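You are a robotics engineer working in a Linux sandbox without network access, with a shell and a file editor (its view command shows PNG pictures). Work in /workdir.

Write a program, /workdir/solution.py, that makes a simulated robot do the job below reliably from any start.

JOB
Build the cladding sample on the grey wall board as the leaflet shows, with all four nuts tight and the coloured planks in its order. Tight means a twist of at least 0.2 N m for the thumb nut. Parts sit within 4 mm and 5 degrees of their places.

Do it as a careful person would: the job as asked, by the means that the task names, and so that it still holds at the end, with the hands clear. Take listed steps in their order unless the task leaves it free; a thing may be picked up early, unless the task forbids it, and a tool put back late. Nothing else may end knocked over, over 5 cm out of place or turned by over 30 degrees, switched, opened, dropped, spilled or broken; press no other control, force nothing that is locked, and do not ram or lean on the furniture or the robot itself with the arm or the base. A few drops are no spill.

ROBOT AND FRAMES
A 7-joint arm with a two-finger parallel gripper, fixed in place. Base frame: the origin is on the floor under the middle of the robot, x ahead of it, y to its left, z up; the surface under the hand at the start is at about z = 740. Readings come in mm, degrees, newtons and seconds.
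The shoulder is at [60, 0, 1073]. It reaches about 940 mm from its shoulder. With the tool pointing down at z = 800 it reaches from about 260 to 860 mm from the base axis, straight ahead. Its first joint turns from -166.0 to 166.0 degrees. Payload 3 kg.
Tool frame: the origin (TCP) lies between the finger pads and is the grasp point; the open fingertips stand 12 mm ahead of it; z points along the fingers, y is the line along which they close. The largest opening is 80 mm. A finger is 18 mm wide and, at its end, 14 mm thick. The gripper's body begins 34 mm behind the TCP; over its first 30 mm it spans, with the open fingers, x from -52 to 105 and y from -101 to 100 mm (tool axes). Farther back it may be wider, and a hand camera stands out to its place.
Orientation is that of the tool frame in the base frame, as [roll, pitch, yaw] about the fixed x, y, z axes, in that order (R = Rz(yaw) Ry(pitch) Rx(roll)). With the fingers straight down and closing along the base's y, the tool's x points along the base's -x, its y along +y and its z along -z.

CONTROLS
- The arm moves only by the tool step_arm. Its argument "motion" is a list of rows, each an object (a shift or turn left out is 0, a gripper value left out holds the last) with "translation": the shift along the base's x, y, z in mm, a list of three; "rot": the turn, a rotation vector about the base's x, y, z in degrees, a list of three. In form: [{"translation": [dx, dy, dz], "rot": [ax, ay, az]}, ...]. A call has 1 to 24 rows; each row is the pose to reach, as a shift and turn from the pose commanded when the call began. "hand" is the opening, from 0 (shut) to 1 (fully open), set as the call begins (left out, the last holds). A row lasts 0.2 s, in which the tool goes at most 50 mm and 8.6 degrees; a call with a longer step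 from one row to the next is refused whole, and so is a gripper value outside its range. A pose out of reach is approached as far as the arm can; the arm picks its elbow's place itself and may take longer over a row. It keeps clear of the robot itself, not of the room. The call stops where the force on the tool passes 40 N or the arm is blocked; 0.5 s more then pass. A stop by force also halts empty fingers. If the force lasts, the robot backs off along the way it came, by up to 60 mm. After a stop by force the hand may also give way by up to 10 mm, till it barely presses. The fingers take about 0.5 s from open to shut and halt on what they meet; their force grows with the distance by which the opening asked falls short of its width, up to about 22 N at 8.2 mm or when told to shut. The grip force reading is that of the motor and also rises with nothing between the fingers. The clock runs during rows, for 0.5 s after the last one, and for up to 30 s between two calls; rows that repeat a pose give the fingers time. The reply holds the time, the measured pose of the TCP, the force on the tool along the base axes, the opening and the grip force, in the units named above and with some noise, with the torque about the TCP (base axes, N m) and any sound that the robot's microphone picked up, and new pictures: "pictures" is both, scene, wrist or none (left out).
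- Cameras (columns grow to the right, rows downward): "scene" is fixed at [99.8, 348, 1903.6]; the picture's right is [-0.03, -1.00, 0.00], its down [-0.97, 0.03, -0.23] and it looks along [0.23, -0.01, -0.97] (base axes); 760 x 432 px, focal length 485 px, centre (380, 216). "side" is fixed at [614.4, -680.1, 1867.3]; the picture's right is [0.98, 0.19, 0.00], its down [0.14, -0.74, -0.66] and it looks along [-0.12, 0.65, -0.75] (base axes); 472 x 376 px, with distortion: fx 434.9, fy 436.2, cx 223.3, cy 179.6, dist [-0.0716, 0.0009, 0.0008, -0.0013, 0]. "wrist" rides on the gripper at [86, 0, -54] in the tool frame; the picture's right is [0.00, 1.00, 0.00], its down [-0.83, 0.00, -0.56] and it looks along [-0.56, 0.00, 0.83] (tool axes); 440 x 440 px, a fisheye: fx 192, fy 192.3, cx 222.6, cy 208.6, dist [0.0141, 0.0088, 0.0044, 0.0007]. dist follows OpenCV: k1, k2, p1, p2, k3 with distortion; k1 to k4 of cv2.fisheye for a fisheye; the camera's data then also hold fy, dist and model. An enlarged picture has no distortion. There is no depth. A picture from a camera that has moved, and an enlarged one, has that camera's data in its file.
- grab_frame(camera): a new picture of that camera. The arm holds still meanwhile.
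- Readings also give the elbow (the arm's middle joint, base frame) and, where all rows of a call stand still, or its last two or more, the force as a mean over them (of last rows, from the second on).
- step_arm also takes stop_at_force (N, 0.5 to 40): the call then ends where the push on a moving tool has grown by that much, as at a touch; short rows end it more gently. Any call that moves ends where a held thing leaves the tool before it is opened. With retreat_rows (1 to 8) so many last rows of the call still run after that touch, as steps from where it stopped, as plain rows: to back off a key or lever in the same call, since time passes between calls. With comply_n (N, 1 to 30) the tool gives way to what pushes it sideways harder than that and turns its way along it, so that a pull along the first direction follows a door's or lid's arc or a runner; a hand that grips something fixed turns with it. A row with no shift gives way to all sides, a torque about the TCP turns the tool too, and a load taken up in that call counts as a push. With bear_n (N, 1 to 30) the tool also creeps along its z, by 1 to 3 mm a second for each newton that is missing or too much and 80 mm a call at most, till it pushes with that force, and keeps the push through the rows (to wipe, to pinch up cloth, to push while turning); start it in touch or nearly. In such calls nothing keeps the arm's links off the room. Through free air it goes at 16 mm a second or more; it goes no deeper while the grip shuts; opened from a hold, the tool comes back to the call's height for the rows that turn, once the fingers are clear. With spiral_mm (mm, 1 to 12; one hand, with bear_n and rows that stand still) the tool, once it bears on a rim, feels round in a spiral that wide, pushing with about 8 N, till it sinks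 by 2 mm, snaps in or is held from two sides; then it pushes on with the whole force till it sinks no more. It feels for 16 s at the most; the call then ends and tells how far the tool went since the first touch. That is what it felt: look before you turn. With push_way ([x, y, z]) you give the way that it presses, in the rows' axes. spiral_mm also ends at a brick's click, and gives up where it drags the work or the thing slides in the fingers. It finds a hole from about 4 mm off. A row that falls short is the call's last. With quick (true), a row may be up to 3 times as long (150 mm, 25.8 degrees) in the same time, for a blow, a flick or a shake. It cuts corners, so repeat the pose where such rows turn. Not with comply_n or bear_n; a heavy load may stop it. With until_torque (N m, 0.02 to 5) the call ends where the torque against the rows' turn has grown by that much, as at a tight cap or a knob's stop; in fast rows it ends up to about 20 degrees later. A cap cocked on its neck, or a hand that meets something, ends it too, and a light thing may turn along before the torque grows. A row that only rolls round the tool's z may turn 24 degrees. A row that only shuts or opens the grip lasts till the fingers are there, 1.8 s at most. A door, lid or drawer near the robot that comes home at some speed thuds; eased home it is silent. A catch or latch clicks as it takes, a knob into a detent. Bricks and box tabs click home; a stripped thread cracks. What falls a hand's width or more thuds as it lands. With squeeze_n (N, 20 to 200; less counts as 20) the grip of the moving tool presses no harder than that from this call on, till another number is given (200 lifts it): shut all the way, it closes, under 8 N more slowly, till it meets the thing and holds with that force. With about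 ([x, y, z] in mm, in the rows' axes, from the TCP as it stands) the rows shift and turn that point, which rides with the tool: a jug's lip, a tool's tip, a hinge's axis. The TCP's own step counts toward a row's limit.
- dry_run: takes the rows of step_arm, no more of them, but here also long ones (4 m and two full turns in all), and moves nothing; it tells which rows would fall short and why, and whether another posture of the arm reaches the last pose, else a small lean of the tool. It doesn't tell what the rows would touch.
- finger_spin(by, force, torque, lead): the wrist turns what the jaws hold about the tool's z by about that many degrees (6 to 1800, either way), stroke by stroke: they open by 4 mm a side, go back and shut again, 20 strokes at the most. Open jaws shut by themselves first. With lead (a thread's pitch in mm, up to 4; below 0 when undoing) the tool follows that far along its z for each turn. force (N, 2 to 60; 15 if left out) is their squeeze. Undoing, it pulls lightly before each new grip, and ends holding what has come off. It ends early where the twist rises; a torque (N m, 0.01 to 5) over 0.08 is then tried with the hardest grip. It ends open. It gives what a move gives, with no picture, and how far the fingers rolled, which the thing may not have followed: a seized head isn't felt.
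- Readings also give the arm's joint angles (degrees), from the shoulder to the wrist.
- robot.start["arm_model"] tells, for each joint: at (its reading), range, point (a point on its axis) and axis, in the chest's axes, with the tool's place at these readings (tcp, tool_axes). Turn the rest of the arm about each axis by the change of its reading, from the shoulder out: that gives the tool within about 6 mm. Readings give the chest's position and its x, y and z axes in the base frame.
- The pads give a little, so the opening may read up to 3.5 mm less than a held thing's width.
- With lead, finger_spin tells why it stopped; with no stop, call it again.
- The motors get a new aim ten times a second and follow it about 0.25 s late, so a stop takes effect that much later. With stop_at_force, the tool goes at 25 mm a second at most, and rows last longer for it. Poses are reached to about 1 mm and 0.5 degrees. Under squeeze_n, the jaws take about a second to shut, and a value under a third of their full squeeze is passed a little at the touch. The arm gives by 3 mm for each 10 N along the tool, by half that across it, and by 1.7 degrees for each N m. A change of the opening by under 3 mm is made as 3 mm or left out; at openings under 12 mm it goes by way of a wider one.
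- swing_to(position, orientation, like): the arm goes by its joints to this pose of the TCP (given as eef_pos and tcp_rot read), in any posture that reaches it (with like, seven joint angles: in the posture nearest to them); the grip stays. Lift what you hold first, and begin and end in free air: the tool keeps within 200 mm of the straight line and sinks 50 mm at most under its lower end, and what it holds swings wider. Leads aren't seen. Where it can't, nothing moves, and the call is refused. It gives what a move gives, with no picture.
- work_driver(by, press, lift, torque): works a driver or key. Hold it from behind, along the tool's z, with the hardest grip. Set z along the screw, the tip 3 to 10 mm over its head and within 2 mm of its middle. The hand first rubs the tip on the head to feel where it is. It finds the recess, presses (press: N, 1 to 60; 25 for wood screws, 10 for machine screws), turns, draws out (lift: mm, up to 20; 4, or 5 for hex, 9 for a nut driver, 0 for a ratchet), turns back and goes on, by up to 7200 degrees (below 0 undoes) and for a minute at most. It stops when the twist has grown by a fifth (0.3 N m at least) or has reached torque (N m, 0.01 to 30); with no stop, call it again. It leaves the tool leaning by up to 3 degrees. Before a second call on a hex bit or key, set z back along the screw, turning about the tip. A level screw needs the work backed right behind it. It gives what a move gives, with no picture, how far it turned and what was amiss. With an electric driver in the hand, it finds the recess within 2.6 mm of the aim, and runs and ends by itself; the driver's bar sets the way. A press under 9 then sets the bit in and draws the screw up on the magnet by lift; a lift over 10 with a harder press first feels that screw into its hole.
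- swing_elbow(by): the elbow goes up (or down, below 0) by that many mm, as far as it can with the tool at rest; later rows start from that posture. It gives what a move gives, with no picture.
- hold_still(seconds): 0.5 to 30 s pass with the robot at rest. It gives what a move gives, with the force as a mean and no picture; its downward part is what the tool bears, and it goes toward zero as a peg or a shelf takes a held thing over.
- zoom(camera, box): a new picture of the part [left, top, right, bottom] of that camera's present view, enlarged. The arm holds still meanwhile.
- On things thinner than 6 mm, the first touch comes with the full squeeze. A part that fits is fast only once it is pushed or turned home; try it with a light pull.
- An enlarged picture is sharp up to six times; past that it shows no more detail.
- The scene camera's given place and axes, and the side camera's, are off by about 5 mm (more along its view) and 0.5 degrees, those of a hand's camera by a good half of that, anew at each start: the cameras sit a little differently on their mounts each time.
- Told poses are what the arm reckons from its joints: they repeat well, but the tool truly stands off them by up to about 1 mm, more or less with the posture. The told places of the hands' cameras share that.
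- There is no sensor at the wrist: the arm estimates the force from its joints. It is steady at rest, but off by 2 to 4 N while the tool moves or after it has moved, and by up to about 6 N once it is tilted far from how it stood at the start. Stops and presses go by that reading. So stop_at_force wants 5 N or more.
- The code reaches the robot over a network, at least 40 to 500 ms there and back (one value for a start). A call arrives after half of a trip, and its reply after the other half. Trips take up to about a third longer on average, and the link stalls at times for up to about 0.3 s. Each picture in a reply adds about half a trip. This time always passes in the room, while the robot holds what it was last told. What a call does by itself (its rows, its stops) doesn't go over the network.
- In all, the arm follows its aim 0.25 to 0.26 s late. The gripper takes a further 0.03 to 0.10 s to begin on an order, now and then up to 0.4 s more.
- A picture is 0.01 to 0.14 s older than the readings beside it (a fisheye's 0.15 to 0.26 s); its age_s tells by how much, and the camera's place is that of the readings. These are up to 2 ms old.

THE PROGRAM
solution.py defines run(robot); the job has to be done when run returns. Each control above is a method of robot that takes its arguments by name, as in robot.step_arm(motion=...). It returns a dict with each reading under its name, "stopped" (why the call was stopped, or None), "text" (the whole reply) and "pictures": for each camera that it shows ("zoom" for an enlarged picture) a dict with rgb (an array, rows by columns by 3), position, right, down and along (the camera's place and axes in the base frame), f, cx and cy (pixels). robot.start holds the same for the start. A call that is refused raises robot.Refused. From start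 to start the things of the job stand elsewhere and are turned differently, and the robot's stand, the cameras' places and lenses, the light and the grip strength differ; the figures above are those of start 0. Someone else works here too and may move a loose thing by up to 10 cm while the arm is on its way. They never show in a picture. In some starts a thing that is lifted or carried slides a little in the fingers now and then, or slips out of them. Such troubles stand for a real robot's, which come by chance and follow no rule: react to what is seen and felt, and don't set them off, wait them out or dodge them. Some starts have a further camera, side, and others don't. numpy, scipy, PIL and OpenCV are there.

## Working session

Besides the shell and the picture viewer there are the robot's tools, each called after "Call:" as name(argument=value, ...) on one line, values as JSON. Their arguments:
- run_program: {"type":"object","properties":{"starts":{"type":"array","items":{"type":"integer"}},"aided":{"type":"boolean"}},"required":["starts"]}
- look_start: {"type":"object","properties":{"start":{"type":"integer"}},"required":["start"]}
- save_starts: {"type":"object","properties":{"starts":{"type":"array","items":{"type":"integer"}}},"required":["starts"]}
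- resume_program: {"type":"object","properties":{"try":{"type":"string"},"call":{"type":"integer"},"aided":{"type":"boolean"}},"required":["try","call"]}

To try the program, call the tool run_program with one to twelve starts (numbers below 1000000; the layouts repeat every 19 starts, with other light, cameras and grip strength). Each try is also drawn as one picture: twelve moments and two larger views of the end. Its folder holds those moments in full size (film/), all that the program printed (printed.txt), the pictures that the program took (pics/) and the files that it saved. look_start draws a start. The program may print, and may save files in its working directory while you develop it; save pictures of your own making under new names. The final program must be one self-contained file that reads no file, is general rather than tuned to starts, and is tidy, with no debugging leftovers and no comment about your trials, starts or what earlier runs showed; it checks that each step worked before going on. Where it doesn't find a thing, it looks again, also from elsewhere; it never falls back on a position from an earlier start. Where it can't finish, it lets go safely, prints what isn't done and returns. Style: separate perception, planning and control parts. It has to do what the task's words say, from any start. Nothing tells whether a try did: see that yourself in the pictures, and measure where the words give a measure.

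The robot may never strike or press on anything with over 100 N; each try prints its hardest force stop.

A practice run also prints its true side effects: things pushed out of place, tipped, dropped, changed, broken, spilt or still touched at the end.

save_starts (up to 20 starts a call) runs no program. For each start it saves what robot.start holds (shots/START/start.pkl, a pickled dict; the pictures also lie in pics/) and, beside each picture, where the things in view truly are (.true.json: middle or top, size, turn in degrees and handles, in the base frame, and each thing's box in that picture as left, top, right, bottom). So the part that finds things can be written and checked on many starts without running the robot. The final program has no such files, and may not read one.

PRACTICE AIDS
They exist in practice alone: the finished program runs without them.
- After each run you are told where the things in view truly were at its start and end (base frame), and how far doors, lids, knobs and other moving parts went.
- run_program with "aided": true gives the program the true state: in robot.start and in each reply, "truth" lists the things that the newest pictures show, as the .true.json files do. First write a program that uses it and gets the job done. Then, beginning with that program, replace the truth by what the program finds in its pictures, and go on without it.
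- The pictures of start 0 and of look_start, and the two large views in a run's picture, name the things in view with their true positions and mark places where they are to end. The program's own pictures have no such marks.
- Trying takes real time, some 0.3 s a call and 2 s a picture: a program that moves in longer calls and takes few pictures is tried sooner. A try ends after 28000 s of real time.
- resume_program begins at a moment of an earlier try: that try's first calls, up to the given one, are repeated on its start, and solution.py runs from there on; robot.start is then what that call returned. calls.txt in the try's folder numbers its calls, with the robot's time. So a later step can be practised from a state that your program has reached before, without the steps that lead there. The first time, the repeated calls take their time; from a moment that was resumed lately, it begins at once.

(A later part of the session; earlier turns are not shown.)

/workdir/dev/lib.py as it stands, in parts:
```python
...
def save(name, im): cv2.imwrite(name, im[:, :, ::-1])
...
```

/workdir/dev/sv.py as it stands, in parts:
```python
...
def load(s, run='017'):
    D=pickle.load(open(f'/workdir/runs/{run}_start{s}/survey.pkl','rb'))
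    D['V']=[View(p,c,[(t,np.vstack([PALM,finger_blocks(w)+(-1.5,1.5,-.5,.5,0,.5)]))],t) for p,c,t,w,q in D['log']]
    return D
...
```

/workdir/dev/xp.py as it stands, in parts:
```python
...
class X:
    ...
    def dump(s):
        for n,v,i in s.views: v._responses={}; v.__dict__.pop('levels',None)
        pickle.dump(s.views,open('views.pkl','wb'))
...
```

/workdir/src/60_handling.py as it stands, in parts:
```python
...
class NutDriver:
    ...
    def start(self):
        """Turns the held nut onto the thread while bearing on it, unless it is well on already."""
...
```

```bash
cd /workdir && sed -n 1,182p src/60_handling.py; cat src/70_job.py
```

```text
# ======================================================================================
# Control: taking parts, seating them, and screwing nuts down
# ======================================================================================

HOVER = 70.0
TOUCH, GENTLE_TOUCH = 10.0, 7.0


class Handler:
    """Carries out planned moves, checking each stage of them."""

    def __init__(self, scout):
        self.scout, self.arm, self.bench = scout, scout.arm, scout.bench

    def hover_over(self, grip):
        hand = Hand(grip.width + 2 * grip.play)
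        ready = shift(*grip.standoff) @ grip.tool
        self.scout.go(clear_above(ready, hand, self.bench.obstacles(), HOVER - 25.0), hand.opening)

    def rise(self, least=HOVER):
        """Goes straight up until there is room all round."""
        arm = self.arm
        least = min(least, HIGHEST - arm.aim[2, 3])
        target = clear_above(arm.aim, arm.hand, self.bench.obstacles(), least)
        caught = arm.feel(raised(arm.aim, min(least, 12.0)), 2 * TOUCH)
        if caught and arm.held:
            part = arm.held_at(arm.pose)
            self.let_go()
            raise Mislaid(f'the {part.kind.name} cannot be lifted', part)
        if caught or arm.travel([target], 20.0):
            raise Setback('the hand is caught')

    def grasp(self, part, grip):
        """Closes the fingers on a part that the hand hovers over."""
        arm, kind = self.arm, part.kind
        ready, width = shift(*grip.standoff) @ grip.tool, grip.width - kind.give
        self._come_down(ready, 0.0)
        if not arm.feel(grip.tool, TOUCH) or distance(arm.pose, grip.tool) < 2.5:
            arm.set_opening(width if kind.give else 0.0)
            widest = width + (3.0 if part.stands else 8.0)
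            if arm.bears_on(max(width - 4.5, 0.3 * width)) and arm.width < widest:
                self.bench.loose.remove(part)
                arm.held = Part(kind, grip.held)
                return
            arm.set_opening(grip.width + 2 * grip.play)
        arm.feel(ready, 2 * TOUCH)
        raise Mislaid(f'the fingers did not get hold of the {kind.name}', part)

    def take(self, move):
        arm = self.arm
        self.grasp(move.part, move.grip)
        if not move.part.stands:
            slide = plan_way_out(arm.hand, arm.aim, self.bench.obstacles())
            arm.travel([raised(arm.aim, 3.0)])
            arm.feel(shift(*slide) @ arm.aim, TOUCH)
        self.rise(25.0)

    def drag(self, drag):
        arm, part, tool = self.arm, drag.part, drag.grip.tool
        self._come_down(tool, 15.0)
        if not arm.feel(raised(tool, -8.0), GENTLE_TOUCH, 2.0) or distance(arm.pose, tool) > 5.0:
            raise Mislaid(f'the fingers did not find the top of the {part.kind.name}', part)
        start = arm.pose
        arm.follow([arm.aim] * 3 + along(arm.aim, drag.slide, 21), bear_n=9.0, push_way=[0.0, 0.0, -1.0])
        part.pose = shift(*(arm.pose - start)[:2, 3]) @ part.pose
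        if not part.stands:
            raise Mislaid(f'the {part.kind.name} was tipped over', part)
        self.rise()
        self.scout.inspect(part)

    def set_down(self, target):
        """Puts the held part on the table, or as near to that as the hand can come."""
        arm, kind = self.arm, self.arm.held.kind
        self._carry_over(target, 25.0)
        view = arm.look(transform(arm.pose @ arm.held.pose, kind.shape.corners))
        fit = locate_in_hand(view, arm.held, arm.width)
        if fit.support > LEAST_SUPPORT:
            arm.held.pose = fit.pose
        tool = target @ inverse(arm.held.pose)
        if strain([tool])[0] < 1.0 and Hand(arm.width).gap([tool], self.bench.obstacles()) > 1.0:
            arm.travel([raised(tool, 20.0)], 10.0)
        lowest = min(transform(arm.aim @ arm.held.pose, kind.shape.skin)[:, 2].min(),
                     Hand(arm.width + 9.0).lowest(arm.aim) + 1.0)
        arm.feel(raised(arm.aim, TABLE_Z - lowest - 2.0), GENTLE_TOUCH, 3.0)
        part = arm.held_at(arm.pose)
        part.pose = plainest(kind, part.pose)
        self.let_go()
        if abs(arm.aim[2, 1]) > 0.05 or not part.stands:
            arm.feel(arm.aim @ shift(z=-30.0), 2 * TOUCH)
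            raise Mislaid(f'the {kind.name} was left to settle', part)
        self.bench.loose.append(part)
        self.rise()
        if not self.scout.inspect(part):
            raise Mislaid(f'the {kind.name} does not stand where it was put', part)

    def put_aside(self):
        """Sets the held part down on the nearest free spot."""
        arm = self.arm
        self.rise(25.0)
        part, grip = arm.held_at(arm.aim), Grip(arm.aim, arm.held.pose, arm.width, 4.5, 0.0)
        move = plan_laying(self.bench, part, [grip], self.bench.obstacles())
        if move is None:
            raise Unfinished(f'there is no room to set the {part.kind.name} down')
        self.set_down(move.target)

    def let_go(self):
        arm = self.arm
        width = arm.width + 1.0 + arm.held.kind.give
        play = room_for(arm.pose, width, self.bench.obstacles(), 4.5)[0]
        arm.set_opening(width + 2 * play)

    def seat(self, seat):
        """Lowers the held part onto its seat, which is given in the board's frame."""
        arm, kind = self.arm, self.arm.held.kind
        for searching in (False, False, True, False, True, True):
            self._carry_over(self.bench.board @ seat, kind.entry + 20.0)
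            goal = self._sight(seat)
            self._come_down(goal, kind.entry + 4.0)
            arm.feel(raised(goal, -2.0), GENTLE_TOUCH, 2.0)
            if searching and arm.pose[2, 3] > goal[2, 3] + 2.5:
                arm.search_hole()
            if arm.pose[2, 3] < goal[2, 3] + 2.5:
                return
            arm.travel([raised(goal, kind.entry + 8.0)], 8.0)
        raise Setback(f'the {kind.name} does not go onto its seat')

    def check_seated(self, part, seat):
        """Checks from above that the fitted part lies on its seat."""
        fit, = self.scout.measure_on_board([part], (3.0, 3.0, 0.0, 0.0, 0.0, 3.0))
        if fit.support < 0.58 or not lies_on(Part(part.kind, fit.pose), seat):
            raise Setback(f'the {part.kind.name} does not lie on its seat')
        part.pose = flat(*fit.pose[:2, 3], seat[2, 3], bearing(fit.pose[:3, 0]))

    def square_up(self, bracket, seat):
        """A bracket has some play on its seat, and more at its pin than the rail allows for.
        Pinches the pin to its place until it is there."""
        arm, bench = self.arm, self.bench
        for _ in range(5):
            fit, = self.scout.measure_on_board([bracket], (1.0, 1.0, 0.0, 0.0, 0.0, 2.0))
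            bracket.pose = fit.pose
            if abs(transform(inverse(seat) @ bracket.pose, BRACKET_PIN)[0]) < 0.45:
                return
            tool = pin_pinch(bench.board @ seat, arm.aim)
            arm.set_opening(16.0)
            self._come_down(tool, 12.0)
            arm.feel(tool, GENTLE_TOUCH, 3.0)
            arm.settle(tool)
            arm.set_opening(0.0)
            arm.set_opening(16.0)
            self.rise(55.0)

    def _carry_over(self, target, height):
        arm = self.arm
        tool = target @ inverse(arm.held.pose)
        self.scout.go(clear_above(tool, arm.hand, self.bench.obstacles(), height))

    def _sight(self, seat):
        """The tool's pose that puts the held part on the seat, from one view of them both."""
        arm, held = self.arm, self.arm.held
        view = self.scout.look_at_seat(held.kind, seat)
        fit = locate_in_hand(view, held, arm.width)
        if fit.support < LEAST_SUPPORT:
            raise Setback(f'the {held.kind.name} cannot be made out between the fingers')
        held.pose = fit.pose
        board = self.scout.sight_board(view, [(view.tool @ held.pose, held.kind.shape.hull)])
        goal = board @ seat @ inverse(held.pose)
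        if strain([goal])[0] > 1.0 or Hand(arm.width).gap(way_down(goal), self.bench.obstacles()) < 0.0:
            raise Setback(f'the {held.kind.name} has slid too far between the fingers')
        return goal

    def _come_down(self, tool, height):
        """Comes to so high over the tool pose from straight above, and trims the aim there."""
        arm = self.arm
        above = raised(tool, arm.aim[2, 3] - tool[2, 3])
        poses = between(arm.aim, above, 5.0) + between(above, raised(tool, height), 5.0)
        if arm.follow(poses, stop_at_force=TOUCH) and arm.feel(poses[-1], TOUCH):
            raise Setback('the hand struck something on its way down')
        arm.trim()




# ======================================================================================
# The job
# ======================================================================================

TRIES_PER_PART = 20


class Job:
    """Takes the leaflet's steps in their order."""

    def __init__(self, robot):
        self.arm = Arm(robot)
        self.scout = Scout(self.arm)
        self.order = self.handler = self.bench = None

    def do(self):
        for tries_left in (2, 1, 0):
            try:
                self.order = self.scout.open_up()
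                break
            except (Setback, Unfinished):
                if not tries_left:
                    raise
        self.bench, self.handler = self.scout.bench, Handler(self.scout)
        self.build()

    @property
    def steps(self):
        return [PADS, BRACKETS, NUTS, SLABS, RAILS, *(self.order or PLANKS)]

    def build(self):
        for _ in range(3):
            for kind in self.steps:
                while self.bench.unfitted(kind):
                    self._fit_one(kind)
            try:
                self._check_planks()
                self.scout.withdraw()
                return
            except Setback as setback:
                self._recover(setback)
        raise Unfinished('the last look at the planks was not satisfactory')

    def give_up(self, reason):
        """Lets go safely, takes the hand away, and tells what is not done."""
        if self.handler:
                if self.arm.held:
                    self.handler.put_aside()
                if self.arm.held:
                    self.arm.feel(raised(self.arm.aim, TABLE_Z - self.arm.aim[2, 3]), GENTLE_TOUCH)
                    self.handler.let_go()
                self.handler.rise()
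                self.scout.withdraw()
        counts = [(self.bench.unfitted(kind) if self.bench else kind.count, kind) for kind in self.steps]
        left = ', '.join(f'{count} x {kind.name}' for count, kind in counts if count)
        print(f'The job is not done: {reason}. Not fitted: {left or "nothing"}.')

    def _fit_one(self, kind):
        wanted = self.bench.unfitted(kind)
        for _ in range(TRIES_PER_PART):
            try:
                self._advance(kind)
            except Setback as setback:
                self._recover(setback)
            if self.bench.unfitted(kind) < wanted:
                return
        raise Unfinished(f'a {kind.name} could not be fitted')

    def _plan(self, kind):
        bench, scout = self.bench, self.scout
        if not bench.of_kind(kind):
            scout.search(kinds=[kind])
        if not bench.of_kind(kind):
            scout.hunt(kind)
        move = plan_move(bench, kind, open_seats(bench, kind, self.order), self.arm.aim)
        if move is None:
            raise Unfinished(f'a {kind.name} lies where the hand cannot get at it')
        return move

    def _approach(self, kind):
        """The next move, planned from a close look at its part, with the hand over that part."""
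        move, looked_twice = self._plan(kind), False
        for _ in range(6):
            self.handler.hover_over(move.grip)
            part, former = self.scout.inspect(move.part), move.grip.tool
            move = self._plan(kind)
            if move.part is part:
                tool = move.grip.tool
                if looked_twice or (distance(tool, former) < 20.0 and angle_between(tool, former) < 10.0):
                    self.handler.hover_over(move.grip)
                    return move
                looked_twice = True
        raise Setback(f'no {kind.name} was found where it was expected')

    def _advance(self, kind):
        if self.arm.is_contorted:
            self.scout.withdraw()
        move = self._approach(kind)
        if isinstance(move, Drag):
            self.handler.drag(move)
        elif move.seat is None:
            self.handler.take(move)
            self.handler.set_down(move.target)
        elif kind is NUTS:
            self._screw_on(move)
        else:
            self._put_on(move)

    @contextlib.contextmanager
    def _on_trial(self, part):
        """After a setback in here, this part on the board has to be looked for afresh."""
        try:
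            yield
        except Setback:
            self.bench.doubt(part)
            raise

    def _put_on(self, move):
        bench, handler = self.bench, self.handler
        seat = inverse(bench.board) @ move.target
        part = Part(move.part.kind, seat)
        there_already = lies_on(move.part, move.target)
        if there_already:
            bench.loose.remove(move.part)
        else:
            handler.take(move)
            handler.seat(seat)
            handler.let_go()
        bench.fitted.append(part)
        with self._on_trial(part):
            handler.rise(0.0 if there_already else HOVER)
            handler.check_seated(part, seat)
            if part.kind is BRACKETS:
                handler.square_up(part, seat)

    def _screw_on(self, move):
        bench, handler = self.bench, self.handler
        driver = NutDriver(self.scout, move.seat, bench.obstacles(without=[move.part]))
        if lies_on(move.part, bench.board @ move.seat):
            grip = driver.starting_grip(move.part)
            handler.hover_over(grip)
            handler.grasp(move.part, grip)
        else:
            handler.take(move)
            handler.seat(driver.starting_seat())
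        driver.start()
        with self._on_trial(driver.nut):
            driver.run_down()
            driver.tighten()
        nut = Part(NUTS, moved_to(move.seat, (*move.seat[:2, 3], NUT_SEAT_Z)))
        bench.fitted.append(nut)
        handler.rise()
        bracket = min((part for part in bench.fitted if part.kind is BRACKETS),
                      key=lambda part: distance(part.pose, nut.pose))
        fit, _ = self.scout.measure_on_board([bracket, nut], (1.0, 1.0, 0.5, 0.0, 0.0, 2.0))
        if fit.support > LEAST_SUPPORT:
            bracket.pose = flat(*fit.pose[:2, 3], bracket.pose[2, 3], bearing(fit.pose[:3, 0]))

    def _check_planks(self):
        """Looks once more at each plank, as fitting a later one may have disturbed it."""
        bench = self.bench
        for part in [part for part in bench.fitted if part.kind in PLANKS]:
            above = transform(bench.board, part.middle) + 100.0 * UP
            self.scout.go_near(tool_pose(above, bearing(above - SHOULDER) + twist_of(self.arm.aim)))
            with self._on_trial(part):
                self.handler.check_seated(part, all_seats(bench, part.kind, self.order)[0])

    def _recover(self, setback):
        """Frees the hand, and finds the board and all that was mislaid."""
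        bench, scout = self.bench, self.scout
        for _ in range(6):
            if isinstance(setback, Mislaid):
                bench.mislay(setback.part)
            try:
                if self.arm.held:
                    self.handler.put_aside()
                self.handler.rise()
                if not bench.mislaid:
                    bench.take_in(self.arm.look())
                if self.arm.is_contorted:
                    scout.withdraw()
                scout.relocate_board()
                while bench.mislaid:
                    if bench.mislaid[0].kind in bench.missing():
                        scout.hunt(bench.mislaid[0].kind)
                    bench.vanished.append(bench.mislaid.pop(0))
                return
            except Setback as other:
                setback = other
        raise Unfinished(str(setback))


def run(robot):
    job = Job(robot)
    try:
        job.do()
    except Exception as reason:
        job.give_up(reason)
```

```bash
cd /workdir && cat > solution.py <<'E'
import numpy as np
def run(robot):
    def nut(r):
        t=r.get('truth'); t=t['things'] if isinstance(t,dict) else t
        n=[x for x in t or [] if 'nut' in x['name']]
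        n=sorted(n,key=lambda x:np.hypot(x['centre'][0]-439.5,x['centre'][1]-255.5))
        return n[0] if n else None
    def show(tag):
        r=robot.zoom(camera='wrist',box=[170,150,280,260]); n=nut(r)
        print(tag, n and (n['centre'],n['yaw'],n['foot_top_z']))
        return r
    def rows(a,n): return [{'rot':[0,0,a*(i+1)/n]} for i in range(n)]
    still=[{'translation':[0,0,0]}]*3
    print(robot.start['eef_pos'],robot.start['tcp_rot'])
    r=show('begin'); print(nut(r), [k for k in r])
    for i in range(9):
        a=robot.step_arm(motion=still,hand=0.0)
        b=robot.step_arm(motion=rows(-110,14))
        h=robot.hold_still(seconds=3)
        c=robot.step_arm(motion=still,hand=0.4)
        g=robot.hold_still(seconds=3)
        print(i,'T',a['torque'][2],b['torque'][2],h['torque'][2],g['torque'][2],'w',b['gripper_width'],b['gripper_force'],b['eef_pos'],b['tcp_rot'],b['stopped'],b.get('sound'))
        robot.step_arm(motion=rows(110,6)+[{'rot':[0,0,110]}],quick=True)
        show('  after')
    print(h['text'])
E
```

```text
(no output)
```

Call:
resume_program(try="034_start62", call=702, aided=true)

```text
start 62: the program ran to its end; ended at 1395 s after 64 calls; force stops 0; side effects: none; picture: runs/036_start62/film.png
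truly, at the start (base frame, mm): wall board middle [573.0, 264.0, 767.0], turned -44.0 degrees; thermal pad middle [220.0, 565.0, 745.0], turned -5.0 degrees; wall bracket middle [264.0, 372.0, 764.0], turned -84.0 degrees; thermal pad middle [318.0, 480.0, 745.0], turned 86.0 degrees; wall bracket middle [100.0, 476.0, 764.0], turned -57.0 degrees; thermal pad middle [377.0, 430.0, 745.0], turned -47.0 degrees; wall bracket middle [522.0, 596.0, 764.0], turned 135.0 degrees; thermal pad middle [420.0, 726.0, 745.0], turned 34.0 degrees; wall bracket middle [392.0, 571.0, 764.0], turned 94.0 degrees; insulation slab middle [914.0, -33.0, 760.0], turned 37.0 degrees; carrier rail middle [442.0, 426.0, 752.0], turned 45.0 degrees; carrier rail middle [692.0, 117.0, 752.0], turned 46.0 degrees; white plank middle [789.0, 60.0, 750.0], turned -40.0 degrees; green plank middle [677.0, -92.0, 750.0], turned -81.0 degrees; red plank middle [913.0, 161.0, 750.0], turned -128.0 degrees; black plank middle [747.0, -2.0, 750.0], turned -47.0 degrees
truly, at the end (base frame, mm): wall board middle [572.0, 264.0, 767.0], turned -43.0 degrees; thermal pad middle [698.0, 266.0, 765.0], turned -44.0 degrees; wall bracket middle [558.0, 380.0, 794.0], turned -44.0 degrees; thermal pad middle [568.0, 390.0, 765.0], turned -43.0 degrees; wall bracket middle [689.0, 256.0, 794.0], turned -44.0 degrees; thermal pad middle [576.0, 137.0, 765.0], turned 136.0 degrees; wall bracket middle [586.0, 147.0, 794.0], turned 137.0 degrees; thermal pad middle [445.0, 260.0, 765.0], turned 137.0 degrees; wall bracket middle [455.0, 271.0, 794.0], turned 136.0 degrees; insulation slab middle [914.0, -33.0, 760.0], turned 37.0 degrees; carrier rail middle [443.0, 423.0, 752.0], turned 43.0 degrees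; carrier rail middle [692.0, 117.0, 752.0], turned 46.0 degrees; white plank middle [789.0, 60.0, 750.0], turned -40.0 degrees; green plank middle [677.0, -92.0, 750.0], turned -81.0 degrees; red plank middle [913.0, 161.0, 750.0], turned -128.0 degrees; black plank middle [747.0, -2.0, 750.0], turned -47.0 degrees
[439.5, 255.9, 792.6] [-179.6, 0.0, -76.6]
begin None
None ['stopped', 'text', '3.78 times; it has an f, cx and cy of its own', 'truth', 'pictures']
0 T -0.06 -0.07 -0.06 0.0 w 27.0 21.9 [440.0, 255.1, 792.6] [-179.9, 0.0, 173.0] None None
  after None
1 T -0.02 -0.01 -0.06 -0.02 w 26.3 22.2 [440.0, 254.9, 792.5] [179.9, 0.0, 173.0] None None
  after None
2 T 0.0 0.15 0.04 -0.09 w 26.3 21.9 [439.5, 255.1, 792.8] [-179.9, -0.2, 173.5] None None
  after None
3 T -0.04 -0.18 -0.17 -0.12 w 26.3 22.9 [438.9, 255.0, 793.3] [180.0, -0.1, 173.1] None None
  after None
4 T -0.08 -0.1 -0.01 -0.04 w 26.3 21.6 [439.9, 254.9, 793.0] [-179.9, 0.0, 172.8] None None
  after None
5 T -0.15 -0.12 -0.11 -0.04 w 26.6 21.5 [439.0, 255.0, 792.8] [-179.9, -0.2, 172.8] None None
  after None
6 T 0.04 -0.1 -0.06 0.0 w 26.6 21.6 [439.1, 255.3, 792.8] [-180.0, -0.1, 172.8] None None
  after None
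7 T 0.05 -0.07 -0.06 -0.05 w 26.6 21.8 [439.3, 255.2, 792.7] [-179.9, -0.1, 172.9] None None
  after None
8 T 0.1 0.02 -0.02 0.04 w 26.6 22.3 [439.0, 255.0, 792.6] [-179.9, 0.1, 173.0] None None
  after None
time: 1387.4
eef_pos: [439.0, 255.0, 792.6]
tcp_rot: [-179.9, 0.1, 173.1]
contact_force: [0.3, -1.7, 1.2]
mean force: [-0.04, -1.6, 1.02]
torque: [-0.08, 0.08, -0.02]
gripper_width: 26.3
gripper_force: 21.6
joint angles: [63.8, 21.8, -25.0, 143.2, 28.2, 19.1, 20.4]
elbow: [174.0, 152.1, 1339.0]
chest position: [0.0, -0.2, 1072.8]
chest axes: [[1.0, 0.0, 0.0], [0.0, 1.0, 0.0001], [0.0, -0.0001, 1.0]]
```

```bash
cd /workdir && sed -i 's/box=\[170,150,280,260\]/box=[185,240,260,315]/' solution.py && sed -i 's/for i in range(9)/for i in range(7)/; s/    print(h\[.text.\])//' solution.py && sed -i "s/r=show('begin'); print(nut(r), \[k for k in r\])/r=show('begin'); print(str(r['truth'])[:600])/" solution.py && cat solution.py | head -20
```

```text
import numpy as np
def run(robot):
    def nut(r):
        t=r.get('truth'); t=t['things'] if isinstance(t,dict) else t
        n=[x for x in t or [] if 'nut' in x['name']]
        n=sorted(n,key=lambda x:np.hypot(x['centre'][0]-439.5,x['centre'][1]-255.5))
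        return n[0] if n else None
    def show(tag):
        r=robot.zoom(camera='wrist',box=[185,240,260,315]); n=nut(r)
        print(tag, n and (n['centre'],n['yaw'],n['foot_top_z']))
        return r
    def rows(a,n): return [{'rot':[0,0,a*(i+1)/n]} for i in range(n)]
    still=[{'translation':[0,0,0]}]*3
    print(robot.start['eef_pos'],robot.start['tcp_rot'])
    r=show('begin'); print(str(r['truth'])[:600])
    for i in range(7):
        a=robot.step_arm(motion=still,hand=0.0)
        b=robot.step_arm(motion=rows(-110,14))
        h=robot.hold_still(seconds=3)
        c=robot.step_arm(motion=still,hand=0.4)
```

Call:
resume_program(try="034_start62", call=702, aided=true)

```text
start 62: the program ran to its end; ended at 1363 s after 50 calls; force stops 0; side effects: none; picture: runs/037_start62/film.png
truly, at the start (base frame, mm): wall board middle [573.0, 264.0, 767.0], turned -44.0 degrees; thermal pad middle [220.0, 565.0, 745.0], turned -5.0 degrees; wall bracket middle [264.0, 372.0, 764.0], turned -84.0 degrees; thermal pad middle [318.0, 480.0, 745.0], turned 86.0 degrees; wall bracket middle [100.0, 476.0, 764.0], turned -57.0 degrees; thermal pad middle [377.0, 430.0, 745.0], turned -47.0 degrees; wall bracket middle [522.0, 596.0, 764.0], turned 135.0 degrees; thermal pad middle [420.0, 726.0, 745.0], turned 34.0 degrees; wall bracket middle [392.0, 571.0, 764.0], turned 94.0 degrees; insulation slab middle [914.0, -33.0, 760.0], turned 37.0 degrees; carrier rail middle [442.0, 426.0, 752.0], turned 45.0 degrees; carrier rail middle [692.0, 117.0, 752.0], turned 46.0 degrees; white plank middle [789.0, 60.0, 750.0], turned -40.0 degrees; green plank middle [677.0, -92.0, 750.0], turned -81.0 degrees; red plank middle [913.0, 161.0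, 750.0], turned -128.0 degrees; black plank middle [747.0, -2.0, 750.0], turned -47.0 degrees
truly, at the end (base frame, mm): wall board middle [572.0, 264.0, 767.0], turned -43.0 degrees; thermal pad middle [698.0, 266.0, 765.0], turned -44.0 degrees; wall bracket middle [558.0, 380.0, 794.0], turned -44.0 degrees; thermal pad middle [568.0, 390.0, 765.0], turned -43.0 degrees; wall bracket middle [689.0, 256.0, 794.0], turned -44.0 degrees; thermal pad middle [576.0, 137.0, 765.0], turned 136.0 degrees; wall bracket middle [586.0, 147.0, 794.0], turned 137.0 degrees; thermal pad middle [445.0, 260.0, 765.0], turned 137.0 degrees; wall bracket middle [455.0, 271.0, 794.0], turned 136.0 degrees; insulation slab middle [914.0, -33.0, 760.0], turned 37.0 degrees; carrier rail middle [443.0, 423.0, 752.0], turned 43.0 degrees; carrier rail middle [692.0, 117.0, 752.0], turned 46.0 degrees; white plank middle [789.0, 60.0, 750.0], turned -40.0 degrees; green plank middle [677.0, -92.0, 750.0], turned -81.0 degrees; red plank middle [913.0, 161.0, 750.0], turned -128.0 degrees; black plank middle [747.0, -2.0, 750.0], turned -47.0 degrees
[439.5, 255.9, 792.6] [-179.6, 0.0, -76.6]
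begin None
[{'name': 'wall board', 'centre': [572.0, 264.0, 767.0], 'size': [300.0, 250.0, 54.0], 'yaw': -43.0, 'tilt': 0, 'foot_top_z': [740.0, 794.0]}, {'name': 'thermal pad', 'centre': [699.0, 266.0, 765.0], 'size': [40.0, 58.0, 10.0], 'yaw': -44.0, 'tilt': 0, 'foot_top_z': [760.0, 770.0]}, {'name': 'wall bracket', 'centre': [559.0, 380.0, 794.0], 'size': [40.0, 85.0, 49.0], 'yaw': -44.0, 'tilt': 0, 'foot_top_z': [770.0, 819.0]}, {'name': 'thermal pad', 'centre': [568.0, 390.0, 765.0], 'size': [40.0, 58.0, 10.0], 'yaw': -43.0, 'tilt': 0, 'foot_top_z': [760.0, 770.0]}, {'name': 'wall bracket', 'centre'
0 T -0.06 -0.07 -0.06 0.0 w 27.0 21.9 [440.0, 255.1, 792.6] [-179.9, 0.0, 173.0] None None
  after None
1 T -0.02 -0.01 -0.06 -0.02 w 26.3 22.2 [440.0, 254.9, 792.5] [179.9, 0.0, 173.0] None None
  after None
2 T 0.0 0.15 0.04 -0.09 w 26.3 21.9 [439.5, 255.1, 792.8] [-179.9, -0.2, 173.5] None None
  after None
3 T -0.04 -0.18 -0.17 -0.12 w 26.3 22.9 [438.9, 255.0, 793.3] [180.0, -0.1, 173.1] None None
  after None
4 T -0.06 0.0 -0.1 -0.09 w 26.3 21.6 [439.4, 254.9, 793.0] [-179.9, -0.1, 172.9] None None
  after None
5 T -0.06 -0.14 -0.08 -0.07 w 26.6 21.9 [439.6, 254.9, 793.0] [-179.9, -0.2, 173.1] None None
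  after None
6 T 0.05 -0.13 -0.15 -0.02 w 26.6 22.1 [439.1, 254.9, 793.0] [-179.9, -0.1, 173.0] None None
  after None
```

```bash
cd /workdir && ls runs/037_start62/pics | tail -30; python3 - <<'E'
from PIL import Image
import glob
f=sorted(glob.glob('/workdir/runs/037_start62/pics/*zoom*.png'))[-8:]
ims=[Image.open(x).convert('RGB') for x in f]; print(ims[0].size,f)
W=Image.new('RGB',(4*400,2*400))
for i,m in enumerate(ims): W.paste(m.resize((400,400)),(i%4*400,i//4*400))
W.save('/tmp/a.png')
E
```

```text
764_zoom.json
764_zoom.png
771_zoom.json
771_zoom.png
778_zoom.json
778_zoom.png
785_zoom.json
785_zoom.png
792_zoom.json
792_zoom.png
800_zoom.json
800_zoom.png
807_zoom.json
807_zoom.png
814_zoom.json
814_zoom.png
(440, 440) ['/workdir/runs/037_start62/pics/764_zoom.png', '/workdir/runs/037_start62/pics/771_zoom.png', '/workdir/runs/037_start62/pics/778_zoom.png', '/workdir/runs/037_start62/pics/785_zoom.png', '/workdir/runs/037_start62/pics/792_zoom.png', '/workdir/runs/037_start62/pics/800_zoom.png', '/workdir/runs/037_start62/pics/807_zoom.png', '/workdir/runs/037_start62/pics/814_zoom.png']
```

View /tmp/a.png

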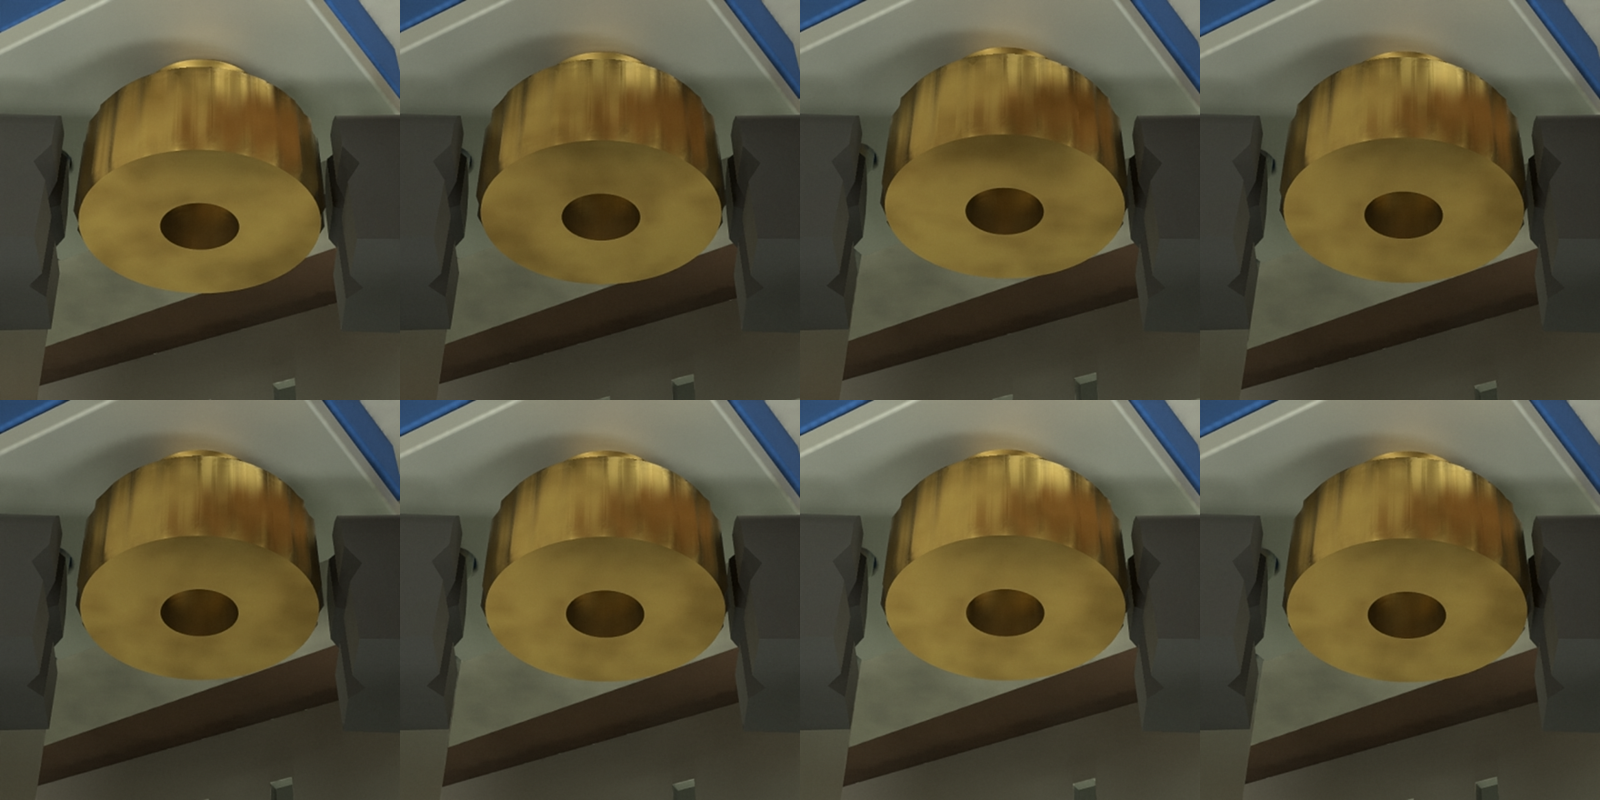

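```bash
cd /workdir && cat > dev/nx.py <<'E'
"""raw helpers for nut experiments"""
import numpy as np, pickle
from scipy.spatial.transform import Rotation as Ro
class X:
    def __init__(s,robot):
        s.r=robot; s.last=robot.start; s.p0=np.array(robot.start['eef_pos'],float); s.y0=robot.start['tcp_rot'][2]; s.pics=[]
    def yaw(s): return (s.last['tcp_rot'][2]-s.y0+180)%360-180
    def step(s,rows,**k): s.last=s.r.step_arm(motion=rows,**k); return s.last
    def still(s,**k): return s.step([{'translation':[0,0,0]}]*3,**k)
    def turn(s,a,n,**k): return s.step([{'rot':[0,0,a*(i+1)/n]} for i in range(n)],**k)
    def home(s,yaw=0,dz=0,dxy=(0,0)):
        for rep in range(2):
            R=Ro.from_euler('xyz',[180,0,s.y0+yaw],degrees=True)*Ro.from_euler('xyz',s.last['tcp_rot'],degrees=True).inv()
            v=R.as_rotvec(degrees=True); d=s.p0+[*dxy,dz]-np.array(s.last['eef_pos']); n=int(np.linalg.norm(v)/20)+1
            rows=[{'rot':list(v*(i+1)/n),'translation':list(d*(i+1)/n)} for i in range(n)]
            s.step(rows+rows[-1:],quick=True)
            if n==1: break
    def shot(s,tag):
        p=s.r.zoom(camera='wrist',box=[185,240,260,315])['pictures']['zoom']; s.pics.append((tag,dict(p))); pickle.dump(s.pics,open('nx.pkl','wb'))
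E
cat > solution.py <<'E'
import sys; sys.path.insert(0,'/workdir/dev')
from nx import *
def run(robot):
    x=X(robot); x.shot('begin')
    for i in range(4):
        x.still(hand=0.0); r=x.turn(-110,14,until_torque=0.26); a=x.yaw(); x.still(hand=0.4); x.home(); x.shot('seat%d'%i); print(i,round(a),bool(r['stopped']))
    for hand in (0.4,0.0):
        for thr in (0.08,0.14,0.2,0.26):
            out=[]
            for k in range(6):
                x.still(hand=hand); a0=x.yaw(); r=x.turn(-48,6,until_torque=thr); out.append('%d%s'%(a0-x.yaw(),'*' if r['stopped'] else '_'))
                if not hand: x.still(hand=0.4)
                x.home()
            print('hand',hand,'thr',thr,*out)
            if not hand: x.shot('thr%.2f'%thr)
    x.home(-20)
    r=robot.finger_spin(by=60,force=60,torque=0.25,lead=1.25); x.last=r; print(r['text'][:900]); x.still(hand=0.4); x.home(); x.shot('spin')
E
```

```text
(no output)
```

Call:
resume_program(try="034_start62", call=702)

```text
start 62: the program ran to its end; ended at 1582 s after 238 calls; force stops 0; side effects: none; picture: runs/038_start62/film.png
truly, at the start (base frame, mm): wall board middle [573.0, 264.0, 767.0], turned -44.0 degrees; thermal pad middle [220.0, 565.0, 745.0], turned -5.0 degrees; wall bracket middle [264.0, 372.0, 764.0], turned -84.0 degrees; thermal pad middle [318.0, 480.0, 745.0], turned 86.0 degrees; wall bracket middle [100.0, 476.0, 764.0], turned -57.0 degrees; thermal pad middle [377.0, 430.0, 745.0], turned -47.0 degrees; wall bracket middle [522.0, 596.0, 764.0], turned 135.0 degrees; thermal pad middle [420.0, 726.0, 745.0], turned 34.0 degrees; wall bracket middle [392.0, 571.0, 764.0], turned 94.0 degrees; insulation slab middle [914.0, -33.0, 760.0], turned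 37.0 degrees; carrier rail middle [442.0, 426.0, 752.0], turned 45.0 degrees; carrier rail middle [692.0, 117.0, 752.0], turned 46.0 degrees; white plank middle [789.0, 60.0, 750.0], turned -40.0 degrees; green plank middle [677.0, -92.0, 750.0], turned -81.0 degrees; red plank middle [913.0, 161.0, 750.0], turned -128.0 degrees; black plank middle [747.0, -2.0, 750.0], turned -47.0 degrees
truly, at the end (base frame, mm): wall board middle [571.0, 264.0, 767.0], turned -44.0 degrees; thermal pad middle [697.0, 265.0, 765.0], turned -44.0 degrees; wall bracket middle [558.0, 380.0, 794.0], turned -44.0 degrees; thermal pad middle [568.0, 390.0, 765.0], turned -44.0 degrees; wall bracket middle [688.0, 256.0, 794.0], turned -44.0 degrees; thermal pad middle [575.0, 137.0, 765.0], turned 136.0 degrees; wall bracket middle [585.0, 147.0, 794.0], turned 137.0 degrees; thermal pad middle [444.0, 261.0, 765.0], turned 137.0 degrees; wall bracket middle [454.0, 272.0, 794.0], turned 138.0 degrees; insulation slab middle [914.0, -33.0, 760.0], turned 37.0 degrees; carrier rail middle [443.0, 423.0, 752.0], turned 43.0 degrees; carrier rail middle [692.0, 117.0, 752.0], turned 46.0 degrees; white plank middle [789.0, 60.0, 750.0], turned -40.0 degrees; green plank middle [677.0, -92.0, 750.0], turned -81.0 degrees; red plank middle [913.0, 161.0, 750.0], turned -128.0 degrees; black plank middle [747.0, -2.0, 750.0], turned -47.0 degrees
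0 -110 False
1 -110 False
2 -110 False
3 -22 True
hand 0.4 thr 0.08 22* 39* 12* 26* 48_ 44*
hand 0.4 thr 0.14 47* 48_ 48_ 17* 48_ 48_
hand 0.4 thr 0.2 47_ 48_ 48_ 48_ 47_ 48_
hand 0.4 thr 0.26 48_ 48_ 48_ 27* 48_ 47_
hand 0.0 thr 0.08 0* 0* 0* 0* 0* 0*
hand 0.0 thr 0.14 20* 0* 1* 21* 1* 2*
hand 0.0 thr 0.2 48_ 24* 23* 48_ 48_ 23*
hand 0.0 thr 0.26 8* 48_ 22* 24* 4* 24*
time: 1577.2
eef_pos: [437.8, 255.9, 792.9]
tcp_rot: [180.0, 0.1, -158.9]
contact_force: [-0.7, 0.3, -0.3]
mean force: [-1.02, 0.29, -0.6]
torque: [0.1, -0.18, -0.04]
gripper_width: 41.4
gripper_force: 0.1
joint angles: [29.9, 19.0, 3.5, 144.7, -4.2, 16.4, 16.2]
elbow: [213.9, 93.8, 1345.0]
chest position: [0.0, -0.1, 1072.8]
chest axes: [[1.0, 0.0, 0.0], [0.0, 1.0, 0.0], [0.0, 0.0, 1.0]]
fingers rolled: 60.0
strokes: 3
```

```bash
cd /workdir && cat > dev/na.py <<'E'
import sys,pickle,numpy as np,cv2
from scipy.optimize import minimize
def proj(p,P):
    d=P-np.array(p['position']); z=d@np.array(p['along'])
    return np.stack([p['cx']+p['f']*(d@np.array(p['right']))/z,p['cy']+p['f']*(d@np.array(p['down']))/z],-1)
def samp(im,uv): return cv2.remap(im,uv[...,0].astype('f4'),uv[...,1].astype('f4'),cv2.INTER_LINEAR)
A=np.radians(np.arange(0,360,1.))
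def ring(c,rs,z): return np.stack([c[0]+np.outer(rs,np.cos(A)),c[1]+np.outer(rs,np.sin(A)),np.full((len(rs),len(A)),z)],-1)
def polar(p,z=791.):
    g=cv2.GaussianBlur(p['rgb'].astype('f4')[...,:2].mean(-1),(0,0),1.2)
    # hole = darkest blob near the middle
    o=np.array(p['position']); d=np.array(p['along'])+0.0*np.array(p['down']); c0=(o+d*(z-o[2])/d[2])[:2]
    f=lambda c:samp(g,proj(p,ring(c,[3.5,3.9],z))).mean()-samp(g,proj(p,ring(c,[4.7,5.1],z))).mean()
    c=min(([c0[0]+a,c0[1]+b] for a in np.arange(-6,6,.7) for b in np.arange(-6,6,.7)),key=f); c=minimize(f,c,method='Nelder-Mead',options=dict(initial_simplex=np.array(c)+[[0,0],[.3,0],[0,.3]],xatol=.01)).x
    P=np.log(samp(g,proj(p,ring(c,np.arange(5.5,12.1,.25),z)))); P-=P.mean(1,keepdims=True)
    F=np.fft.rfft(P,axis=1); F[:,:2]=0; F[:,25:]=0
    return F
def ang(F,G):
    c=np.fft.irfft((G*F.conj()).sum(0),3600); i=c.argmax()
    return (i/10+180)%360-180, c[i]*1800/np.sqrt((abs(F)**2).sum()*(abs(G)**2).sum())
if __name__=='__main__':
    L=pickle.load(open(sys.argv[1]+'/nx.pkl','rb')); Fs=[polar(p) for t,p in L]
    print('; '.join('%s %.1f (%.2f)'%(L[i][0],*ang(Fs[i-1],Fs[i])) for i in range(1,len(L))))
E
python3 dev/na.py runs/038_start62
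```

```text
seat0 0.0 (nan); seat1 0.0 (nan); seat2 0.0 (nan); seat3 0.0 (nan); thr0.08 0.0 (nan); thr0.14 0.0 (nan); thr0.20 0.0 (nan); thr0.26 0.0 (nan); spin 0.0 (nan)/workdir/dev/na.py:15: RuntimeWarning: divide by zero encountered in log
  P=np.log(samp(g,proj(p,ring(c,np.arange(5.5,12.1,.25),z)))); P-=P.mean(1,keepdims=True)
/workdir/dev/na.py:15: RuntimeWarning: invalid value encountered in subtract
  P=np.log(samp(g,proj(p,ring(c,np.arange(5.5,12.1,.25),z)))); P-=P.mean(1,keepdims=True)
```

```bash
cd /workdir && python3 - <<'E'
import sys; sys.path.insert(0,'dev')
s=open('dev/na.py').read()
s=s.replace("d=np.array(p['along'])+0.0*np.array(p['down'])","d=np.array(p['along'])+(220-p['cx'])/p['f']*np.array(p['right'])+(240-p['cy'])/p['f']*np.array(p['down'])")
s=s.replace("uv[...,1].astype('f4'),cv2.INTER_LINEAR)","uv[...,1].astype('f4'),cv2.INTER_LINEAR,borderMode=cv2.BORDER_REPLICATE)")
s=s.replace("f=lambda c:samp(g,proj(p,ring(c,[3.5,3.9],z))).mean()-samp(g,proj(p,ring(c,[4.7,5.1],z))).mean()","f=lambda c:samp(g,proj(p,ring(c,[3.5,3.9],z))).mean()/samp(g,proj(p,ring(c,[4.7,5.1],z))).mean()")
s=s.replace("np.arange(-6,6,.7)","np.arange(-4,4,.5)")
s=s.replace("    P=np.log(","    DBG.append(samp(g,proj(p,np.stack([*np.meshgrid(c[0]+np.arange(-15,15,.15),c[1]+np.arange(-15,15,.15)),np.full((200,200),z)],-1))))\n    P=np.log(")
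s=s.replace("A=np.radians","DBG=[]\nA=np.radians")
s+="    D=[np.clip((d/np.median(d[70:130,30:60])-.7)*400,0,255) for d in DBG]; D+=[0*D[0]]*(-len(D)%8); cv2.imwrite('/tmp/a.png',np.vstack([np.hstack(D[i:i+8]) for i in range(0,len(D),8)]))\n"
open('dev/na.py','w').write(s)
E
python3 dev/na.py runs/038_start62
```

```text
seat0 134.3 (0.62); seat1 9.9 (0.58); seat2 -2.5 (0.58); seat3 -0.3 (0.99); thr0.08 0.3 (0.99); thr0.14 -0.5 (0.96); thr0.20 -1.6 (0.99); thr0.26 -0.6 (0.99); spin 0.3 (0.94)[ WARN:0@0.479] global loadsave.cpp:1063 imwrite_ Unsupported depth image for selected encoder is fallbacked to CV_8U.
```

View /tmp/a.png

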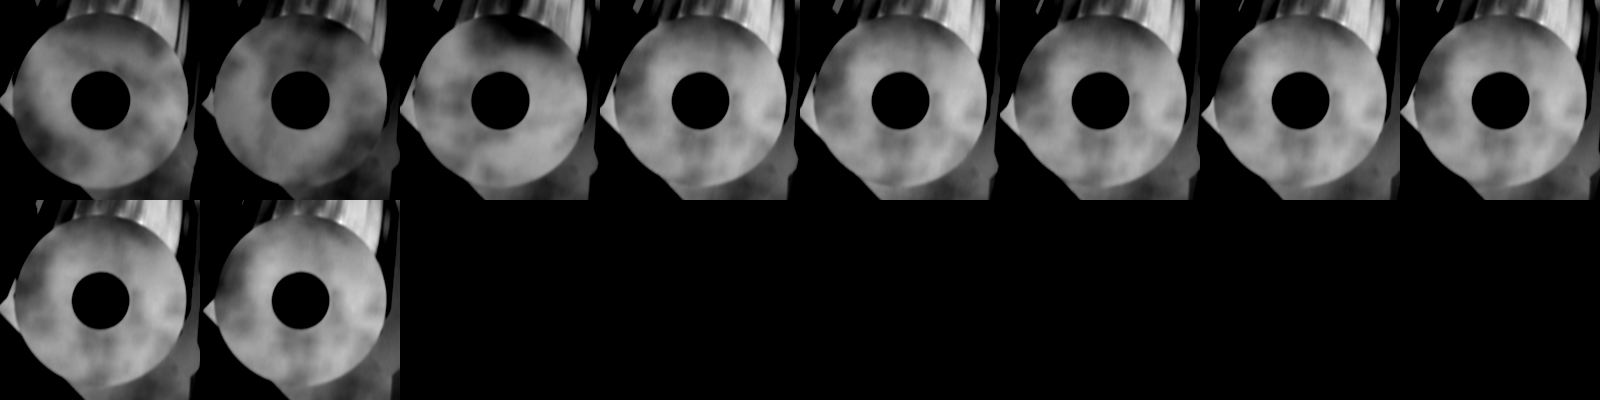

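```bash
cd /workdir && cat > solution.py <<'E'
import sys; sys.path.insert(0,'/workdir/dev')
from nx import *
def run(robot):
    x=X(robot)
    for i in range(4):
        x.still(hand=0.0); r=x.turn(-110,14); x.still(hand=0.4); x.home()
    out=[]
    for hand in (0.0,0.4,0.0,0.4,0.0,0.0):
        x.still(hand=hand); o=[(x.yaw(),x.last['torque'][2],x.last['gripper_width'],x.last['gripper_force'],x.last['time'])]
        for k in range(36):
            r=x.turn(-2.5,1); o.append((x.yaw(),r['torque'][2],r['gripper_width'],r['gripper_force'],r['time']))
        out.append((hand,o)); x.still(hand=0.4); x.home()
    h=[]
    for k in range(30): r=robot.hold_still(seconds=0.5); h.append((r['time'],r['torque'][2]))
    pickle.dump((out,h),open('prof.pkl','wb'))
E
```

```text
(no output)
```

Call:
resume_program(try="034_start62", call=702)

```text
start 62: the program ran to its end; ended at 1527 s after 290 calls; force stops 0; side effects: cl bracket3 is still touched; picture: runs/039_start62/film.png
truly, at the start (base frame, mm): wall board middle [573.0, 264.0, 767.0], turned -44.0 degrees; thermal pad middle [220.0, 565.0, 745.0], turned -5.0 degrees; wall bracket middle [264.0, 372.0, 764.0], turned -84.0 degrees; thermal pad middle [318.0, 480.0, 745.0], turned 86.0 degrees; wall bracket middle [100.0, 476.0, 764.0], turned -57.0 degrees; thermal pad middle [377.0, 430.0, 745.0], turned -47.0 degrees; wall bracket middle [522.0, 596.0, 764.0], turned 135.0 degrees; thermal pad middle [420.0, 726.0, 745.0], turned 34.0 degrees; wall bracket middle [392.0, 571.0, 764.0], turned 94.0 degrees; insulation slab middle [914.0, -33.0, 760.0], turned 37.0 degrees; carrier rail middle [442.0, 426.0, 752.0], turned 45.0 degrees; carrier rail middle [692.0, 117.0,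 752.0], turned 46.0 degrees; white plank middle [789.0, 60.0, 750.0], turned -40.0 degrees; green plank middle [677.0, -92.0, 750.0], turned -81.0 degrees; red plank middle [913.0, 161.0, 750.0], turned -128.0 degrees; black plank middle [747.0, -2.0, 750.0], turned -47.0 degrees
truly, at the end (base frame, mm): wall board middle [572.0, 264.0, 767.0], turned -43.0 degrees; thermal pad middle [698.0, 266.0, 765.0], turned -44.0 degrees; wall bracket middle [559.0, 380.0, 794.0], turned -44.0 degrees; thermal pad middle [568.0, 390.0, 765.0], turned -43.0 degrees; wall bracket middle [689.0, 256.0, 794.0], turned -44.0 degrees; thermal pad middle [576.0, 137.0, 765.0], turned 136.0 degrees; wall bracket middle [586.0, 147.0, 794.0], turned 137.0 degrees; thermal pad middle [446.0, 260.0, 765.0], turned 137.0 degrees; wall bracket middle [455.0, 271.0, 794.0], turned 137.0 degrees; insulation slab middle [914.0, -33.0, 760.0], turned 37.0 degrees; carrier rail middle [443.0, 423.0, 752.0], turned 43.0 degrees; carrier rail middle [692.0, 117.0, 752.0], turned 46.0 degrees; white plank middle [789.0, 60.0, 750.0], turned -40.0 degrees; green plank middle [677.0, -92.0, 750.0], turned -81.0 degrees; red plank middle [913.0, 161.0, 750.0], turned -128.0 degrees; black plank middle [747.0, -2.0, 750.0], turned -47.0 degrees
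```

```bash
cd /workdir && cat > dev/pp.py <<'E'
import sys,pickle,numpy as np,cv2
out,h=pickle.load(open(sys.argv[1]+'/prof.pkl','rb'))
im=np.full((700,1200,3),255,'u1')
for v in np.arange(-.3,.61,.1): y=int(400-v*600); cv2.line(im,(0,y),(1200,y),(200,200,200) if abs(v)>.01 else (0,0,0)); cv2.putText(im,'%.1f'%v,(0,y),0,.4,(0,0,0))
cols=[(0,0,255),(0,160,0),(255,0,255),(0,140,255),(120,60,0),(0,0,120),(160,160,0)]
keys=sorted(set(k for k,o in out),key=str)
for k,o in out:
    o=np.array(o); c=cols[keys.index(k)]
    cv2.polylines(im,[np.c_[30-o[:,0]*12,400-o[:,1]*600].astype('i4')],False,c,1)
    if o[:,2].max()<30: cv2.polylines(im,[np.c_[30-o[:,0]*12,650-(o[:,2]-26.5)*60].astype('i4')],False,c,1)
    print(k,'mean %.3f sd %.3f'%(o[1:,1].mean(),o[1:,1].std()),'g',o[:,3].mean().round(1))
if h: h=np.array(h); print('rest',h[:,1].mean(),h[:,1].std(),np.corrcoef(h[1:,1],h[:-1,1])[0,1],np.diff(h[:,0]).mean())
cv2.imwrite('/tmp/a.png',im)
E
python3 dev/pp.py runs/039_start62
```

```text
0.0 mean 0.052 sd 0.130 g 22.0
0.4 mean -0.028 sd 0.078 g 0.1
0.0 mean 0.104 sd 0.109 g 22.0
0.4 mean -0.033 sd 0.046 g 0.1
0.0 mean 0.089 sd 0.093 g 22.0
0.0 mean 0.099 sd 0.117 g 22.0
rest -0.10066666666666668 0.005734883511361751 0.49300699300699363 1.0793103448275847
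```

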